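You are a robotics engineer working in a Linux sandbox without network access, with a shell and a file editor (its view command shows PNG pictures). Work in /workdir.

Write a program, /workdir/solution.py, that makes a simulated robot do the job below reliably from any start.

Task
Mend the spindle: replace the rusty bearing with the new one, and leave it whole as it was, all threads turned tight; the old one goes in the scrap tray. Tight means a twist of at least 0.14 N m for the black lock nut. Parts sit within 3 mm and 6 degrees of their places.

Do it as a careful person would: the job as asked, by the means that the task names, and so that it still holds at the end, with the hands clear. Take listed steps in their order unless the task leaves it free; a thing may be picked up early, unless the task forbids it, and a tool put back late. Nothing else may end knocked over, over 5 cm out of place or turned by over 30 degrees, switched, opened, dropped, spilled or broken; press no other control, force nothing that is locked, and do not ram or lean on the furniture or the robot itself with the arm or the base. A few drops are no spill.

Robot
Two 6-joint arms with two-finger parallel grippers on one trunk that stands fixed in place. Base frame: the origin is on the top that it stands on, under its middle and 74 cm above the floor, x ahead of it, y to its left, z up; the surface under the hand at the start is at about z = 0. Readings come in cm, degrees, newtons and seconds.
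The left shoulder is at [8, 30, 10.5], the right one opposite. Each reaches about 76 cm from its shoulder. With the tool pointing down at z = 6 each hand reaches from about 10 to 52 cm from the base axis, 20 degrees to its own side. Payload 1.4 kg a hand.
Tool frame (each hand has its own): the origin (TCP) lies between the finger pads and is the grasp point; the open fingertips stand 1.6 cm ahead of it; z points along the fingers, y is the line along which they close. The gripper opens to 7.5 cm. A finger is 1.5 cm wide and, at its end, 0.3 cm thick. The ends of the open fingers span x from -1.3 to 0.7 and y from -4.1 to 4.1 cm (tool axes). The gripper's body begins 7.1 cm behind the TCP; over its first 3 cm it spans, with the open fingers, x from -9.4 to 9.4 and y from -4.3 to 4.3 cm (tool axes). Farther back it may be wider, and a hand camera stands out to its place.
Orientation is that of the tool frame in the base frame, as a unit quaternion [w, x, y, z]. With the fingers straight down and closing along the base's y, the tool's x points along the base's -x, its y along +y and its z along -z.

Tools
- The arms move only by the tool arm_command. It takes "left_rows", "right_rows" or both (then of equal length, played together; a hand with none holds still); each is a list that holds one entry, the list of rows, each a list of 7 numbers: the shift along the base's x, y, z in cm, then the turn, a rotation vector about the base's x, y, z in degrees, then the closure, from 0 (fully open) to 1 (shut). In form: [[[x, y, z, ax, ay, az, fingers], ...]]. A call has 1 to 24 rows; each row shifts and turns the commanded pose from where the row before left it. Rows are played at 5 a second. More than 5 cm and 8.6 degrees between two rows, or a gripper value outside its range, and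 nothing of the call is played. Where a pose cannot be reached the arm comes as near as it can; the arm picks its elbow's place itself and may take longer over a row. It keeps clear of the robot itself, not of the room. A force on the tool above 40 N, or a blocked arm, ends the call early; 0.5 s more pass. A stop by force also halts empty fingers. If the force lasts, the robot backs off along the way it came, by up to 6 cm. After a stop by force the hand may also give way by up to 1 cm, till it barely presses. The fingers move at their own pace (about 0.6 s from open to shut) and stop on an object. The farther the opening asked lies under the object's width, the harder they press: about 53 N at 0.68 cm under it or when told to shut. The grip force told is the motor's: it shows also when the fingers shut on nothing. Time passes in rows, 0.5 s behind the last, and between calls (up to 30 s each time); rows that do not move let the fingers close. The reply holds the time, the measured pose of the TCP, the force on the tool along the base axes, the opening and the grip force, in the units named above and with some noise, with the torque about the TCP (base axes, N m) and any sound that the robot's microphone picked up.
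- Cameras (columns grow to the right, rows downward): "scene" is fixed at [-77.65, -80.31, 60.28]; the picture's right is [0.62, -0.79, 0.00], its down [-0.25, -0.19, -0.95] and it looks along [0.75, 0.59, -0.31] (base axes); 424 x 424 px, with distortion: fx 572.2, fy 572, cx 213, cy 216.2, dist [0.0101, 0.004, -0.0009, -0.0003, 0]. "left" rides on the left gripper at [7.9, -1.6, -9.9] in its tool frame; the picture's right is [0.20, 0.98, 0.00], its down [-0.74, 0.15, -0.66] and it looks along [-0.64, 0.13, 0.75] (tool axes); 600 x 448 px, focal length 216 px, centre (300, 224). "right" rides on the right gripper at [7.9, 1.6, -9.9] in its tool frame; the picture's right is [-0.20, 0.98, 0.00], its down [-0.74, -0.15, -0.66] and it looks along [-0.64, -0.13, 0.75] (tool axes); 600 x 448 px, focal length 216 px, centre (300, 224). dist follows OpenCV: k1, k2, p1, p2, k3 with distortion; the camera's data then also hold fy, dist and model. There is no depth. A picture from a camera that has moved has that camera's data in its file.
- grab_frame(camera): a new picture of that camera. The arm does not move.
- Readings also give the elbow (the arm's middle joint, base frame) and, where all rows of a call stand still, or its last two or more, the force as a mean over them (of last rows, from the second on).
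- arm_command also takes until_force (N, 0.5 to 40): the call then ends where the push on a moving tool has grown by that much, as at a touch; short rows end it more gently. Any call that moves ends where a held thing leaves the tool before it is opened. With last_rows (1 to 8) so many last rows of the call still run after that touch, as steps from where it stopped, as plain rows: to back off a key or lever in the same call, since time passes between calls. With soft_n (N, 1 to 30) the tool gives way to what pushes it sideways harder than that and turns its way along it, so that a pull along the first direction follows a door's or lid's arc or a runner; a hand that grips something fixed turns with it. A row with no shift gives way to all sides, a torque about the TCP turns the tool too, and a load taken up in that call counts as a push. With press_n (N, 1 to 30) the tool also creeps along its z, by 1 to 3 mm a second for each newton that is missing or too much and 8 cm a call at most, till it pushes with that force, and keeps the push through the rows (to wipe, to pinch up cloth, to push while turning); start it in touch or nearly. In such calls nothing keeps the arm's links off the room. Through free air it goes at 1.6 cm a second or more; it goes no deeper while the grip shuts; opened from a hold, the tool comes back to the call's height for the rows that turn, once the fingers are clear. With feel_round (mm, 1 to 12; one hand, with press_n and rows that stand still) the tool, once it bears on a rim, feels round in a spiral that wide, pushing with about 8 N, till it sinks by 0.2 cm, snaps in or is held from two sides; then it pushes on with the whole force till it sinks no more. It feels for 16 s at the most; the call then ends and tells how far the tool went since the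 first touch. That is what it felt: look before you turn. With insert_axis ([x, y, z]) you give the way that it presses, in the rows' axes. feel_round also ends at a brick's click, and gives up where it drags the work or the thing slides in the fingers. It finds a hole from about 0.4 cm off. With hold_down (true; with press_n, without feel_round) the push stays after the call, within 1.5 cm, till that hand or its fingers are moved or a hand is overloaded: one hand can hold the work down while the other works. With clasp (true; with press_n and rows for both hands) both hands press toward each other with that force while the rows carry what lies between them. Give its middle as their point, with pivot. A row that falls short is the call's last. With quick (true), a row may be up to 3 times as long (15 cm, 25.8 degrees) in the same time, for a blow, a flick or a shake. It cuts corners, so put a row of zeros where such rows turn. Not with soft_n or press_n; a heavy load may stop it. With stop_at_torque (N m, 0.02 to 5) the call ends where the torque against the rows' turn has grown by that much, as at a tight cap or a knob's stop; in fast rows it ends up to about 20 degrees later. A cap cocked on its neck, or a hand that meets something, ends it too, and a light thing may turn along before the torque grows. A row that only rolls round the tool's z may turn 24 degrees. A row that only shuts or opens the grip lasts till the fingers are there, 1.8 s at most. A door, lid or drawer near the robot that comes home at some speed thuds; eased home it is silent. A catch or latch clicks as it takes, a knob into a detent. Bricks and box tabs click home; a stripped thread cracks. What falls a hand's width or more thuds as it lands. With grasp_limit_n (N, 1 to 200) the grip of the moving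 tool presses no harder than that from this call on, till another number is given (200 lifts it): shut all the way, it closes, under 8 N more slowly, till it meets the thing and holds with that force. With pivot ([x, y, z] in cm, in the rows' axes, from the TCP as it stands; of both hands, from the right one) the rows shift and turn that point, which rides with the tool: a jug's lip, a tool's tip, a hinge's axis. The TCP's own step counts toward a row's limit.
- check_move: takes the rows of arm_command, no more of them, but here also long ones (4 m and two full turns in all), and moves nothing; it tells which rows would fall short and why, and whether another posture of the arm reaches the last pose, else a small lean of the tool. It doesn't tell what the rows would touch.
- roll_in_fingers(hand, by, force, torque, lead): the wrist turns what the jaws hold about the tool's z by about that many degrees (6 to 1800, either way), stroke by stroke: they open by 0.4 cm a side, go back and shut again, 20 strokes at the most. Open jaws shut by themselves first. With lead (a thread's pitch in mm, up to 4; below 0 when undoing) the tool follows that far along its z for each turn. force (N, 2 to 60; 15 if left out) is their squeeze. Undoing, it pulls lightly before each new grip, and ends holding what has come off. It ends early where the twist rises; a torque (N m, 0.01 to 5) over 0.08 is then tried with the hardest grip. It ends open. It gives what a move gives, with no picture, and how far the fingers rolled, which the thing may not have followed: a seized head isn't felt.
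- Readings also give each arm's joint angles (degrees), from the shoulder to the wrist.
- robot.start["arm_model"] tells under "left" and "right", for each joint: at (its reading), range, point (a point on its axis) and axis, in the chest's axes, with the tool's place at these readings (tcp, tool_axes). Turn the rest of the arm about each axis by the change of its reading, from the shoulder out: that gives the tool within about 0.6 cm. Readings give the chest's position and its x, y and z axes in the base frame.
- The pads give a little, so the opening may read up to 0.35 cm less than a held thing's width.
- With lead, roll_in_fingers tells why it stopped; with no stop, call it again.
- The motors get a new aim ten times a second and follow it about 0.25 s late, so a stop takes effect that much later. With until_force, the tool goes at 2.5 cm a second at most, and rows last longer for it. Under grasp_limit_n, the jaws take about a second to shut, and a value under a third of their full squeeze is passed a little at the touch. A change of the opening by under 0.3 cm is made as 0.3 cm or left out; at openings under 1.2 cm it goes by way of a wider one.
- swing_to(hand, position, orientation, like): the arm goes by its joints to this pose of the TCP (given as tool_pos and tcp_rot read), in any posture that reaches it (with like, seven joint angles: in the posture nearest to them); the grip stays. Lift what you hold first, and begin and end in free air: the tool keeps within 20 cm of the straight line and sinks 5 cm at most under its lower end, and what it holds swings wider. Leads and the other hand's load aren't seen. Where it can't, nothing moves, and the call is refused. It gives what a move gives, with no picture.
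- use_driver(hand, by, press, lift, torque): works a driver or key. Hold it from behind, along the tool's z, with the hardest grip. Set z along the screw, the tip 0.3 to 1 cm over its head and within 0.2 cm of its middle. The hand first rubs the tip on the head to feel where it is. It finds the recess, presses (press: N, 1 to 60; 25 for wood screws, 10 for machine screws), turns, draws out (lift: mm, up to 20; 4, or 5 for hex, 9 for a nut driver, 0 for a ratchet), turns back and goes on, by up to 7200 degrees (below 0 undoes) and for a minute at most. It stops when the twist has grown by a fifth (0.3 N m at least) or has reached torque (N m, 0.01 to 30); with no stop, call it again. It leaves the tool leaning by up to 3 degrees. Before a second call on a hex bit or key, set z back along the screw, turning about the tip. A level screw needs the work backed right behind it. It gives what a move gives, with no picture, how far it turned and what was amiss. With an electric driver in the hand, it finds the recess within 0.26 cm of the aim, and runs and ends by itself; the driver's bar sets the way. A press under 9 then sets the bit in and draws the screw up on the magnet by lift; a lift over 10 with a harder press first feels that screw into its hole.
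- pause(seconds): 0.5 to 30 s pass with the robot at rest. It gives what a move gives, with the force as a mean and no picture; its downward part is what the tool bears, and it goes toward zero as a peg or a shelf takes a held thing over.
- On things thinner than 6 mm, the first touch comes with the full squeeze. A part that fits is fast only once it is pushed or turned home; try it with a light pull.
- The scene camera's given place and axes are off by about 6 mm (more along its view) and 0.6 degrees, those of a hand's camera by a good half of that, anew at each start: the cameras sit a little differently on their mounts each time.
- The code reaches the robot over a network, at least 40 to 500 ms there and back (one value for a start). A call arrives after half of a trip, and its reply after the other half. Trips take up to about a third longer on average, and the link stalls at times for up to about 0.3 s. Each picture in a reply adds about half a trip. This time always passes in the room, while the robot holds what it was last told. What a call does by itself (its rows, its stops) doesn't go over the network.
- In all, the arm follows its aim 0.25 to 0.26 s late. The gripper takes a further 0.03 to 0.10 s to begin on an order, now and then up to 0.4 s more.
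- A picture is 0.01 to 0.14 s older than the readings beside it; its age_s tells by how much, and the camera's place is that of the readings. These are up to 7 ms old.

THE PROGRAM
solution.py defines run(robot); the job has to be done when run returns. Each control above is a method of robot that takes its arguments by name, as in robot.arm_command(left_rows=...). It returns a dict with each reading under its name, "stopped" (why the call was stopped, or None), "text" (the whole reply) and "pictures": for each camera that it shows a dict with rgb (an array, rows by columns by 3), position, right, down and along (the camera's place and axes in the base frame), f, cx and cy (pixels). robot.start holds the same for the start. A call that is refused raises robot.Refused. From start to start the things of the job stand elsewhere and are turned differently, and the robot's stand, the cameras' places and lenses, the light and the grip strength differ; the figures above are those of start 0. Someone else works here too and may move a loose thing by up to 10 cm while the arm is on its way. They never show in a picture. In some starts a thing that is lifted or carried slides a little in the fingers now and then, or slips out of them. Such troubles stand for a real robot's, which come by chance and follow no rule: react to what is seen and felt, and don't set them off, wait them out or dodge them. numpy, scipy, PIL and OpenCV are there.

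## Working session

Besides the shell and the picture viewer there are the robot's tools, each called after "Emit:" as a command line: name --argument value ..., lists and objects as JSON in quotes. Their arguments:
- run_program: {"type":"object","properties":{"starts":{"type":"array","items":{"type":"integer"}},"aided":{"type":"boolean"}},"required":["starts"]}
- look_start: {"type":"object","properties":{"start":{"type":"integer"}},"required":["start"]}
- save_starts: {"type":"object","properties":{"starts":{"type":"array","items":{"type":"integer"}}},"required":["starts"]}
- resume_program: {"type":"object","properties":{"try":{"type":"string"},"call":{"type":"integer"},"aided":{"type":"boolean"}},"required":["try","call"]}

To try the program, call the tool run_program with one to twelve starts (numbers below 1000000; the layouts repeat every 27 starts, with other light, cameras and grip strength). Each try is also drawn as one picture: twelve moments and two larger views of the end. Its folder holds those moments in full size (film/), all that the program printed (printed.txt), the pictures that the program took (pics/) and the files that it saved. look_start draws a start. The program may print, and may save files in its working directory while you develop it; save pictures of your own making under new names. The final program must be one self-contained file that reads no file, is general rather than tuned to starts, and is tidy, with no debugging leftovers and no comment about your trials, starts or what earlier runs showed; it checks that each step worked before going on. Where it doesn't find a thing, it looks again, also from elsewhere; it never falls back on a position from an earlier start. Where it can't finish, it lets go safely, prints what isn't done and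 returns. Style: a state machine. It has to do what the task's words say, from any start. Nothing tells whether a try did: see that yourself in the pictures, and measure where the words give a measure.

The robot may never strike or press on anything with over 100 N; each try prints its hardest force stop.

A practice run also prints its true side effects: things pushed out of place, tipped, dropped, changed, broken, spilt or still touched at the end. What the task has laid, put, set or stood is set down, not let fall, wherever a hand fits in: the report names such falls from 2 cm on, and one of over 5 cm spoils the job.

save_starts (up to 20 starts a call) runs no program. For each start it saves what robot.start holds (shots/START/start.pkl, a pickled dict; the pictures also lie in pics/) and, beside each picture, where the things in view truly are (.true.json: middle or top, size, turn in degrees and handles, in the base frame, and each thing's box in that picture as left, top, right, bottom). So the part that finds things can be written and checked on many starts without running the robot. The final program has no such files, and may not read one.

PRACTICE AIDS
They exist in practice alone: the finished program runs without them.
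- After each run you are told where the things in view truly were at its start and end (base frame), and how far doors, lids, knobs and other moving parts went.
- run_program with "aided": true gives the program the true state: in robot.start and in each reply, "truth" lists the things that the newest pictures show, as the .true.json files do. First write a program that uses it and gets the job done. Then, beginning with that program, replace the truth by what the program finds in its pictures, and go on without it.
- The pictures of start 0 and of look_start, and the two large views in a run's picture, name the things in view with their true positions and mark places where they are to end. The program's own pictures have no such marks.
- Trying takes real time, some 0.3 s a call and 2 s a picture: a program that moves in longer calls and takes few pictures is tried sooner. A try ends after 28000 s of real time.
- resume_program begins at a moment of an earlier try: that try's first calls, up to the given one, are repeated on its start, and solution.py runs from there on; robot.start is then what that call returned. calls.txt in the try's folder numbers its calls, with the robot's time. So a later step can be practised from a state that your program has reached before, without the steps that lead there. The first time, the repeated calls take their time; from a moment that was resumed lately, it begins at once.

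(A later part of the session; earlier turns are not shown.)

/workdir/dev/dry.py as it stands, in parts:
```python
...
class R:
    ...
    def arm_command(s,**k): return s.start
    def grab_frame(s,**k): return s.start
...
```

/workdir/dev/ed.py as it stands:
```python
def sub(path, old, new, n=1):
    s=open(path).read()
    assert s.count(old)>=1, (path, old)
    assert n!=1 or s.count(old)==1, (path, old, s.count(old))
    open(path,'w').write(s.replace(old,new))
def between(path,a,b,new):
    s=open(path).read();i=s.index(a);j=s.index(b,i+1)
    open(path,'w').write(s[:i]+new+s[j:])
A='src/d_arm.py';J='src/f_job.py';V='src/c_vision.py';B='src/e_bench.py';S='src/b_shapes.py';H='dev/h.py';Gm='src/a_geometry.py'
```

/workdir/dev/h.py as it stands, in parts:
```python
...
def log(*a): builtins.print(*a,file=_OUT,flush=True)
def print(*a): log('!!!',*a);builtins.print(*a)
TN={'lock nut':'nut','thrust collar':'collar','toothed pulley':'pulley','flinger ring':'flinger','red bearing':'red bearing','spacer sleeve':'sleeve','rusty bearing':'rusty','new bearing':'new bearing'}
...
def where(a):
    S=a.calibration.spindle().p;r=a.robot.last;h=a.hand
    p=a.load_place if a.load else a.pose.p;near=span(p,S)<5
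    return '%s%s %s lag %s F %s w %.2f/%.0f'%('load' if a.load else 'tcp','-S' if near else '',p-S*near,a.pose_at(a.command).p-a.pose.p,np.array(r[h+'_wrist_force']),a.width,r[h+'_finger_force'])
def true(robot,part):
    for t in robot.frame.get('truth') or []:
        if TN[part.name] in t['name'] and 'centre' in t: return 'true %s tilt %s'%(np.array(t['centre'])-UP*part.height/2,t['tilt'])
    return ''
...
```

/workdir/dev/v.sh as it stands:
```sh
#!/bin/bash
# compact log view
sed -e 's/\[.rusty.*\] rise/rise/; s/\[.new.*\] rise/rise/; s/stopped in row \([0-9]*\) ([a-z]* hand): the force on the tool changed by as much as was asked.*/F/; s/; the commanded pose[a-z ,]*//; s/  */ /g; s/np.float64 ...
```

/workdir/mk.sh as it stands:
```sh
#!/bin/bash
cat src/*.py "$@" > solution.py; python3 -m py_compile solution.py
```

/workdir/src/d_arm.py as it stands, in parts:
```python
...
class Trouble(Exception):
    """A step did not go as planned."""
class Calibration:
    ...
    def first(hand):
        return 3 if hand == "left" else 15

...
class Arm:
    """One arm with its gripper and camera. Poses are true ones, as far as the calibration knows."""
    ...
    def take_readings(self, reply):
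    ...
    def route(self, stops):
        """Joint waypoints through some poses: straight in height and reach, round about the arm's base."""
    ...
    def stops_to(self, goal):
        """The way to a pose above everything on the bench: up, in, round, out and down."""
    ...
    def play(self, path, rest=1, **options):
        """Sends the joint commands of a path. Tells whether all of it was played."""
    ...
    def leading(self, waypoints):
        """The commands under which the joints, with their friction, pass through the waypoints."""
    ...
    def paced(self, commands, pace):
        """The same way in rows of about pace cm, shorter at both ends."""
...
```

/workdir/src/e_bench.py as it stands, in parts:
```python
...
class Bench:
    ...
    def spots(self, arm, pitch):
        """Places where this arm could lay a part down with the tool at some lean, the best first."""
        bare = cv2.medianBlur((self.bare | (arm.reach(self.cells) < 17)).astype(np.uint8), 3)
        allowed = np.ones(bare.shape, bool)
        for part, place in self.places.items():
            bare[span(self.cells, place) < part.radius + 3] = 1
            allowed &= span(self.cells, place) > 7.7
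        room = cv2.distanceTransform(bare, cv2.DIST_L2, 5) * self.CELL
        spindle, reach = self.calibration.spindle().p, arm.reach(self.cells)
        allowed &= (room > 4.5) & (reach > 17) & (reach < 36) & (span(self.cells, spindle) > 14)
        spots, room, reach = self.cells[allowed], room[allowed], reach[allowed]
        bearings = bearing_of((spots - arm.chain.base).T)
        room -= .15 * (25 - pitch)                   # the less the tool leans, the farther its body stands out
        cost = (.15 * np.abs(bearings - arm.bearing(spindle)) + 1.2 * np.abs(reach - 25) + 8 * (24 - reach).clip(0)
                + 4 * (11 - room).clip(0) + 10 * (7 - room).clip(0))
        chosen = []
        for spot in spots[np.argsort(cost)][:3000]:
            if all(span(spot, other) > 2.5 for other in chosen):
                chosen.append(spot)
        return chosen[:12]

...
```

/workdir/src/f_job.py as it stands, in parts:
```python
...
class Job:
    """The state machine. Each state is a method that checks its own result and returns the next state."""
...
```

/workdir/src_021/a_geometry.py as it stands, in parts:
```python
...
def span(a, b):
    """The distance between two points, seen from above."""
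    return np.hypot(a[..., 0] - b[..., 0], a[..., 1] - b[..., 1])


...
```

View /tmp/v.png

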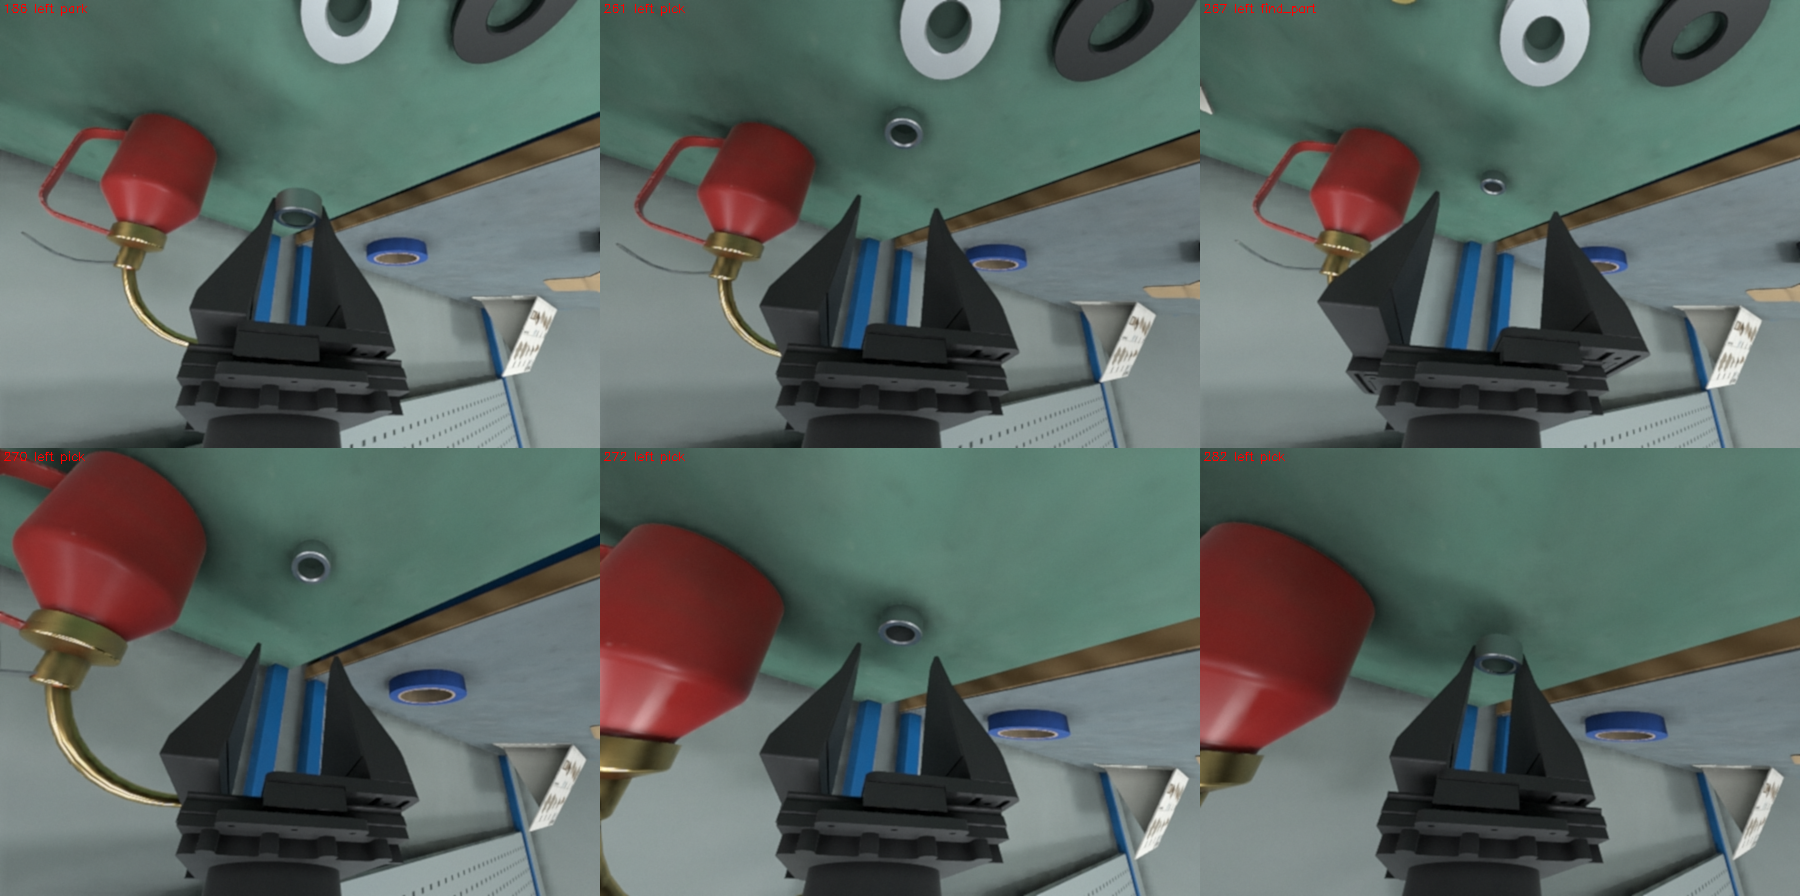

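```bash
cd /workdir && python3 - <<'E'
import re,glob,numpy as np
for d in sorted(glob.glob('runs/026_*')+glob.glob('runs/035_*')):
    out=[];st=None
    for l in open(d+'/log.txt'):
        if l.startswith('=='): st=l.split()[1];hand=l.split()[6]
        if st=='park' and 'plan (array' in l:
            p=[float(x) for x in re.findall(r'-?\d+\.?\d*',l.split('array(')[1])[:2]]
            b=np.array([6,30 if hand=='left' else -30])
            out.append('(%4.1f,%4.1f|%2.0f)'%(p[0],p[1],np.linalg.norm(p-b)))
    S=[l for l in open(d+'/log.txt') if ' S [' in l][-1].split(' S ')[1].strip()
    print(d[5:],S.split()[-2],' '.join(out))
E
python3 - <<'E'
import json,glob
for f in glob.glob('/workdir/shots/0/pics/*scene*.true.json'):
    for t in json.load(open(f)) if isinstance(json.load(open(f)),list) else json.load(open(f))['things']:
        if any(k in t['name'] for k in('oil','leaflet','valve')): print(t)
E
```

```text
026_start61 -9.71 (24.0,13.0|25) (31.0,27.5|25) (25.5, 5.5|31) (30.5,35.5|25) (27.5,43.0|25) (11.0, 4.5|26)
026_start63 0.1 (21.5,10.5|25) (30.5,34.5|25) (28.0,42.0|25) (23.0,48.5|25) (26.0,17.0|24) (32.5,48.5|32)
026_start65 5.28 (28.0,18.0|25) (28.0,18.0|25) (30.5,25.5|25) (31.0,33.5|25) (28.0,42.0|25) (29.5,10.0|31) (28.5,21.5|24)
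026_start67 5.01 (30.5,25.5|25) (26.5,17.5|24) (31.0,33.5|25) (28.5,41.0|25) (24.0,47.5|25) (37.0,28.5|31)
026_start68 -5.29 (23.5,12.0|25) (30.5,25.5|25) (31.0,33.5|25) (28.5,41.0|25) (29.0,18.0|26) (27.5, 6.5|32)
026_start70 5.37 (28.5,19.0|25) (31.0,28.5|25) (30.0,36.5|25) (27.0,43.5|25) (29.5,11.5|30) (21.5,49.5|25)
026_start75 5.29 (28.5,21.0|24) (30.0,29.0|24) (30.0,37.0|25) (26.5,44.0|25) (28.0, 9.5|30) (21.0,50.0|25)
026_start77 5.44 (31.0,31.0|25) (29.5,39.0|25) (25.5,46.0|25) (19.5,51.0|25) (37.0,35.0|31) (12.0,54.5|25)
026_start79 4.65 (28.0,41.5|25) (26.0,16.5|24) (23.5,48.0|25) (17.0,52.5|25) ( 9.5,55.0|25) (31.5,48.0|31) (30.0,34.0|24)
026_start80 -5.47 (22.5,11.0|25) (31.0,27.0|25) (30.0,12.0|30) (30.5,35.0|25) (28.0, 4.5|34) (27.5,42.5|25)
026_start81 -5.6 (22.0,11.0|25) (29.0,14.5|28) (31.0,26.0|25) (30.5,34.0|25) (28.0, 6.5|32) (28.0,41.5|25)
026_start83 -5.41 (22.0,11.0|25) (30.0,36.5|25) (27.0,44.0|25) (26.5,17.5|24) (21.5,49.5|25) (26.0, 5.0|32) (33.5,48.0|33)
035_start84 5.33 (31.0,28.0|25) (30.5,36.0|25) (27.0,43.5|25) (21.5,49.5|25) (37.0,32.0|31) (14.5,53.5|25)
035_start85 -9.99 (16.0, 7.5|25) (29.5,21.5|25) (22.5,12.5|24) (31.0,29.5|25) (30.0,37.5|25) (26.0,45.0|25)
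035_start86 5.02 (27.0,16.5|25) (31.0,30.5|25) (29.5,38.5|25) (25.5,45.5|25) (19.5,51.0|25) (37.0,35.5|31)
035_start87 -5.89 (24.0,10.5|27) (30.5,25.0|25) (31.0,33.0|25) (16.5, 8.5|24) (28.5,40.5|25) (24.0,47.5|25)
035_start88 -9.83 (23.5,12.0|25) (30.5,26.0|25) (23.0, 4.0|31) (30.5,34.0|25) (28.0,41.5|25) (10.0, 3.5|27)
035_start89 -5.4 (23.5,13.5|24) (31.0,26.5|25) (30.5,34.5|25) (28.0,42.0|25) (23.0,48.5|25) (30.5,49.5|31)
035_start90 -5.25 (21.0,10.0|25) (30.5,34.5|25) (28.0,42.0|25) (23.0,48.5|25) (26.0,16.5|24) (35.0,45.0|33)
035_start91 -5.72 (22.5,11.5|25) (29.5,22.0|25) (31.0,30.0|25) (29.5,38.5|25) (25.5,45.5|25) (37.0,25.0|31)
035_start92 -0.9 (28.0,18.0|25) (30.5,25.5|25) (31.0,33.5|25) (28.5,41.0|25) (30.0,11.0|31) (23.5,48.0|25)
035_start93 4.83 (26.0,16.0|24) (27.0,43.5|25) (21.5,49.5|25) (27.0, 8.5|30) (14.5,53.5|25) (29.5,51.0|32) (21.0,57.5|31)
035_start94 4.94 (26.5,17.5|24) (30.5,26.0|25) (30.5,34.0|25) (28.0,41.5|25) (23.5,48.0|25) (37.0,30.0|31)
035_start95 -5.32 (22.5,11.5|25) (30.5,25.5|25) (27.0,18.5|24) (31.0,33.5|25) (28.5,41.0|25) (24.0,47.5|25)
{'name': 'oil can', 'centre': [47.0, 40.0, 9.3], 'size': [18.6, 7.8, 18.6], 'yaw': -90.0, 'tilt': 0, 'foot_top_z': [0.0, 18.6], 'handles': [[47.0, 30.9, 6.0]], 'box': [133, 166, 180, 233]}
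{'name': 'leaflet', 'centre': [44.6, -13.8, 13.3], 'size': [42.0, 19.3, 26.5], 'yaw': -106.0, 'tilt': 0, 'foot_top_z': [0.0, 26.5], 'box': [224, 173, 392, 309]}
{'name': 'yellow-marked valve body', 'centre': [34.5, -53.0, 2.5], 'size': [7.6, 5.2, 5.1], 'yaw': -90.0, 'tilt': 0, 'foot_top_z': [0.0, 5.1], 'box': [426, 315, 430, 327]}
```

```bash
cd /workdir && for f in runs/0[12]*/log.txt runs/035*/log.txt; do if grep -q "left the fingers\|stopped on its way" $f; then echo "## $f"; dev/v.sh $f | grep -A14 -B1 "!!!.*\(left the fingers\|stopped on its way\)" | grep -E "!!!|STOP|match|shaft|==" | cut -c1-190 | head -7; fi; done 2>/dev/null | head -150
```

```text
## runs/015_start0/log.txt
!!! park: the left arm was stopped on its way
== recover call 154 t 325.4 left rise 0.00 load red bearing cpu 11
== find_part call 156 t 328.5 left rise 0.00 load None cpu 11
 match 157 red bearing [15.93 10.83 -0.21] from [16.27 10.7 0.] rate 0.90 sup 0.79/164 true [15.3 11.1 0.] tilt 0
== take_off call 157 t 328.5 left rise 0.00 load None cpu 11
 shaft 159 spacer sleeve [0. 0. 8.6] rate 0.69 true [14. -5. 8.6] tilt 0
 STOP 164 stopped in row 9 (left hand): the held thing left the tool[]
## runs/016_start1/log.txt
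!!! take_off: the red bearing has left the fingers
== recover call 201 t 396.3 left rise 0.00 load red bearing cpu 8
== find_part call 203 t 400.7 left rise 0.00 load None cpu 9
 shaft 206 red bearing [0. 0. 9.9] rate 0.79 true [14. -5. 10.] tilt 0
== take_off call 206 t 403.3 left rise -0.10 load None cpu 9
 shaft 208 red bearing [0. 0. 9.95] rate 0.80 true [14. -5. 10.] tilt 0
## runs/016_start27/log.txt
!!! pick: the new bearing has left the fingers
== recover call 222 t 432.5 left [] rise 0.00 load new bearing cpu 11
== find_part call 224 t 435.6 left [] rise 0.00 load None cpu 11
 match 226 new bearing [24.74 21.3 -0.] from [24.55 21.38 0.] rate 0.84 sup 0.87/191 true [24.3 21.4 0.] tilt 0
== pick call 226 t 437.4 left [] rise 0.00 load None cpu 12
 match 231 new bearing [24.74 21.33 -0.04] from [24.74 21.3 -0.] rate 0.83 sup 0.86/191 true [24.3 21.4 0.] tilt 0
 match 233 new bearing [24.66 21.25 -0.05] from [24.74 21.33 -0.04] rate 0.83 sup 0.83/191 true [24.3 21.4 0.] tilt 0
## runs/017_start17/log.txt
!!! pick: the lock nut has left the fingers
== recover call 434 t 704.0 left rise 0.00 load lock nut cpu 24
== find_part call 436 t 707.0 left rise 0.00 load None cpu 24
 match 438 lock nut [29.65 30.03 -0.39] from [29.03 29.99 0.] rate 0.76 sup 0.70/96 true [29.9 29.3 0.] tilt 0
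== pick call 438 t 708.5 left rise 0.00 load None cpu 24
 match 441 lock nut [29.73 30.11 -0.5] from [29.65 30.03 -0.39] rate 0.77 sup 0.70/96 true [29.9 29.3 0.] tilt 0
 match 443 lock nut [29.87 30.05 -0.6] from [29.73 30.11 -0.5] rate 0.76 sup 0.56/96 true [29.9 29.3 0.] tilt 0
## runs/017_start26/log.txt
!!! park: the left arm was stopped on its way
== recover call 127 t 276.0 left rise 0.00 load toothed pulley cpu 8
== find_part call 129 t 279.1 left rise 0.00 load None cpu 9
 match 130 toothed pulley [12.66 4.64 0.14] from [12.99 4.94 0.] rate 0.94 sup 0.96/113 true [13.1 4.7 0.] tilt 0
== take_off call 130 t 279.1 left rise 0.00 load None cpu 9
 shaft 132 flinger ring [0. 0. 11.2] rate 0.78 true [14. -5. 11.25] tilt 0
## runs/017_start28/log.txt
!!! pick: the left arm was stopped on its way
== recover call 233 t 454.5 left [] rise 0.00 load None cpu 15
== pick call 235 t 457.5 left [] rise 0.00 load None cpu 15
 match 240 new bearing [9.07 8.26 0.36] from [9.08 8.2 0.29] rate 0.81 sup 0.74/190 true [7.5 8.2 0.] tilt 0
 match 242 new bearing [9. 8.24 0.35] from [9.07 8.26 0.36] rate 0.79 sup 0.69/190 true [7.5 8.2 0.] tilt 0
== put_on call 249 t 474.2 left [] rise 0.00 load new bearing cpu 16
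## runs/017_start3/log.txt
!!! find_part: the left arm was stopped on its way
== recover call 227 t 462.9 left [] rise 0.00 load None cpu 15
== find_part call 229 t 465.8 left [] rise 0.00 load None cpu 15
 shaft 232 rusty bearing None rate 0.17 true [51. 49.4 0.] tilt 0
!!! find_part: a pose is out of the left arm's reach
== recover call 259 t 533.6 left [] rise 0.00 load None cpu 24
== find_part call 261 t 537.4 left [] rise 0.00 load None cpu 24
## runs/020_start30/log.txt
!!! park: the left arm was stopped on its way
== recover call 106 t 221.3 left rise 0.00 load thrust collar cpu 8
== find_part call 108 t 224.1 left rise 0.00 load None cpu 8
 match 109 thrust collar [29.49 21.55 -0.17] from [28.91 21.7 0.] rate 0.92 sup 0.89/88 
== take_off call 109 t 224.1 left rise 0.00 load None cpu 9
 shaft 111 toothed pulley [0. 0. 12.1] rate 0.84 
## runs/020_start32/log.txt
!!! put_on: the left arm was stopped on its way
== recover call 230 t 461.5 left [] rise 0.00 load new bearing cpu 16
 STOP 231 None ["left hand out of reach, approached as far as the arm can: row 2 (row 2: the arm would meet the robot's body; short by 0.6 cm and 0.0 degrees)"]
== put_on call 231 t 462.7 left [] rise 0.00 load new bearing cpu 16
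## runs/021_start1003/log.txt
!!! pick: the new bearing has left the fingers
== recover call 234 t 544.6 left [] rise 0.00 load new bearing cpu 39
== find_part call 236 t 548.1 left [] rise 0.00 load None cpu 39
 match 238 new bearing [23.37 4.37 -0.03] from [23. 4.22 0.] rate 0.83 sup 0.63/190 
== pick call 238 t 550.1 left [] rise 0.00 load None cpu 39
 match 241 new bearing [23.5 4.48 -0.07] from [23.37 4.37 -0.03] rate 0.82 sup 0.66/190 
 match 243 new bearing [23.36 4.51 -0.06] from [23.5 4.48 -0.07] rate 0.81 sup 0.66/190 
## runs/021_start1019/log.txt
!!! pick: the left arm was stopped on its way
== recover call 251 t 587.4 left [] rise 0.00 load None cpu 49
== pick call 253 t 591.0 left [] rise 0.00 load None cpu 49
 match 268 new bearing [14.59 24.63 -0.03] from [14.2 24.47 -0.07] rate 0.82 sup 0.67/190 
 match 270 new bearing [14.4 24.66 0.03] from [14.59 24.63 -0.03] rate 0.79 sup 0.70/190 
== park call 279 t 623.1 left [] rise 0.00 load new bearing cpu 50
## runs/021_start1036/log.txt
!!! pick: the right arm was stopped on its way
== recover call 248 t 496.3 right [] rise 0.00 load None cpu 40
== pick call 250 t 499.3 right [] rise 0.00 load None cpu 40
 STOP 252 None ['right hand out of reach, approached as far as the arm can: row 2 (row 2: joint 4 at its end (1 is at the shoulder); short by 1.1 cm and 2.0 degrees)']
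!!! pick: the right arm was stopped on its way
== recover call 252 t 500.8 right [] rise 0.00 load None cpu 40
== pick call 254 t 503.8 right [] rise 0.00 load None cpu 41
## runs/026_start63/log.txt
!!! put_on: the left arm was stopped on its way
== recover call 286 t 643.2 left rise 0.00 load spacer sleeve cpu 49
== find_part call 288 t 646.9 left rise 0.00 load None cpu 49
 match 289 spacer sleeve [24.8 21.89 -0.19] from [24.47 22.15 0.] rate 0.89 sup 0.88/89 
== pick call 289 t 646.9 left rise 0.00 load None cpu 49
 match 293 spacer sleeve [24.7 21.74 -0.29] from [24.8 21.89 -0.19] rate 0.82 sup 0.83/90 
 match 295 spacer sleeve [24.63 21.71 -0.27] from [24.7 21.74 -0.29] rate 0.77 sup 0.73/90 
## runs/026_start65/log.txt
!!! park: the left arm was stopped on its way
== recover call 82 t 224.4 left rise 0.00 load lock nut cpu 37
== find_part call 84 t 227.6 left rise 0.00 load None cpu 37
 match 85 lock nut [16.32 -7.42 -0.04] from [16.89 -5.6 0.] rate 0.32 sup 0.43/97 
== take_off call 85 t 227.6 left rise 0.00 load None cpu 37
 shaft 87 thrust collar [-0.08 0.08 13.75] rate 0.69 
## runs/026_start67/log.txt
!!! put_on: the left arm was stopped on its way
== recover call 227 t 481.2 left [] rise 0.00 load new bearing cpu 48
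== find_part call 229 t 484.2 left [] rise 0.00 load None cpu 48
 match 230 new bearing [16.99 18.11 -0.11] from [16.88 18.11 0.] rate 0.86 sup 0.84/191 
== pick call 230 t 484.2 left [] rise 0.00 load None cpu 49
 match 236 new bearing [16.84 17.93 -0.04] from [16.99 18.11 -0.11] rate 0.82 sup 0.83/190 
 match 238 new bearing [16.8 17.83 -0.04] from [16.84 17.93 -0.04] rate 0.81 sup 0.74/191 
## runs/026_start70/log.txt
!!! pick: the left arm was stopped on its way
== recover call 210 t 460.5 left [] rise 0.00 load None cpu 48
== pick call 212 t 463.6 left [] rise 0.00 load None cpu 48
 match 217 new bearing None from [20.58 16.06 -0.06] rate 0.09 sup 0.78/190 
!!! pick: the new bearing is not where it was
== recover call 217 t 468.9 left [] rise 0.00 load None cpu 48
== find_part call 219 t 472.5 left [] rise 0.00 load None cpu 48
```

```bash
cd /workdir && cp -r src src_035 && python3 - <<'E'
exec(open('dev/ed.py').read())
sub(B,"allowed &= span(self.cells, place) > 7.7","allowed &= span(self.cells, place) > part.radius + arm.load.part.radius + 3")
sub(B,'"""Places where this arm could lay a part down with the tool at some lean, the best first."""','"""Places where this arm could lay its part down with the tool at some lean, the best first."""')
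E
cat > dev/x2.py <<'E'

import random
_travel=Arm.travel
def travel(a,goal):
    key=(G['state'],a.load and a.load.part.name)
    if a.load and G['state'] in ('park','put_on','scrap') and key not in G.setdefault('dropped',set()):
        G['dropped'].add(key)
        rng=G.setdefault('rng',random.Random(str(a.robot.start['left_tool_pos'])+str(a.robot.start['left_wrist_force'])))
        path=a.paced(a.leading(a.route(a.stops_to(goal))),3.2)
        k=rng.randrange(1,len(path)+1)
        if k>18: a.play(path[:k-10],rest=0);path=path[k-10:];k=10
        rows=a.rows((path+path[-1:]*3)[:k+2])
        for r in rows[-3:]: r[6]=max(0,1-(2*a.load.part.radius+.9)/7.5)
        r=a.robot.arm_command(**{a.hand+'_rows':[rows[-24:]]});a.take_readings(r);a.command=a.q.copy()
        a.opening=2*a.load.part.radius+.9
        log('   DROP',a.robot.n,key,k,len(path),where(a))
        a.robot.pause(seconds=1.5)
        T={}
        for c in (a.hand,'scene'):
            for t in a.robot.grab_frame(camera=c).get('truth') or []:
                if TN[key[1]] in t['name'] and 'centre' in t: T=t
        log('   LANDED',key[1],T.get('centre'),T.get('tilt'),'S',a.calibration.x[:2])
        raise Trouble('dropped')
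    return _travel(a,goal)
Arm.travel=travel
Job.screw=lambda j:log('SCREW')
E
./mk.sh dev/h.py dev/x2.py; dev/v.sh runs/035_start88/log.txt | cut -c1-200 | grep -B9 -A3 '!!!.*round' 
```

```text
 shaft 68 lock nut [0. 0. 15.55] rate 0.50 
== take_off call 70 t 199.4 right rise 0.90 load None cpu 28
 spindle 73 True sup 0.70/592 [0.15 -0.09 -0.15 0.02 -0.11 0.06] S [14.9 -9.86 2.68]
 shaft 73 lock nut [0. 0. 15.4] rate 0.67 
 slide 74 True 15 miss [0.05 0.03 -0.16] tcp-S [-0.06 0.54 18.87] lag [-0.11 -0.05 0.28] F [1.9 -4.7 2.2] w 5.29/0
 spindle 75 True sup 0.72/611 [0.01 0. -0.04 0.04 0.12 -0.03] S [14.9 -9.86 2.69]
 settle 75 0 miss [0.05 0.03 0.19]
 slide 76 True 12 miss [-0.02 0.06 -0.18] tcp-S [-0.13 0.56 17.16] lag [-0.1 -0.09 0.33] F [1.5 -4.1 2.5] w 5.29/0
 settle 80 4 miss [-0.01 0.25 -0.51]
!!! take_off: the fingers did not get round the lock nut
== recover call 80 t 218.8 left rise 0.90 load None cpu 29
 slide 82 True 25 miss [-0.11 0.11 0.1] tcp-S [-0.22 0.87 19.4] lag [-0.2 -0.14 -0.19] F [-0.8 5.1 -4.2] w 6.10/0
== take_off call 82 t 222.6 left rise 0.90 load None cpu 29
--
 match 139 toothed pulley [23.13 4.11 -0.02] from [22.98 3.87 -0.2] rate 0.91 sup 0.85/112 
== take_off call 139 t 328.9 left rise 0.00 load None cpu 32
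 spindle 141 True sup 0.70/505 [0.01 -0.01 0.01 0.04 -0.12 -0.05] S [14.91 -9.87 2.65]
 shaft 141 flinger ring [0. 0. 11.15] rate 0.72 
 slide 142 True 15 miss [-0.11 0.09 -0.46] tcp-S [-0.23 0.6 13.93] lag [-0.13 -0.15 0.55] F [-0.1 -1.3 -1.2] w 6.51/0
 spindle 143 True sup 0.76/568 [0.06 -0.03 -0.1 0.03 0.01 0.08] S [14.91 -9.88 2.65]
 settle 143 0 miss [-0.04 0.07 -0.16]
 slide 144 True 12 miss [0.02 0.03 -0.24] tcp-S [-0.09 0.54 12.75] lag [-0.23 -0.08 0.38] F [-0.1 -4.2 1.6] w 6.51/0
 settle 148 4 miss [0.01 0.29 -0.38]
!!! take_off: the fingers did not get round the flinger ring
== recover call 148 t 346.1 left rise 0.00 load None cpu 33
 slide 150 True 25 miss [0.01 0.17 -0.13] tcp-S [-0.1 0.95 19.17] lag [-0.09 -0.15 0.] F [-0.8 4.8 -3.9] w 7.33/0
== take_off call 150 t 351.7 left rise 0.00 load None cpu 33
```

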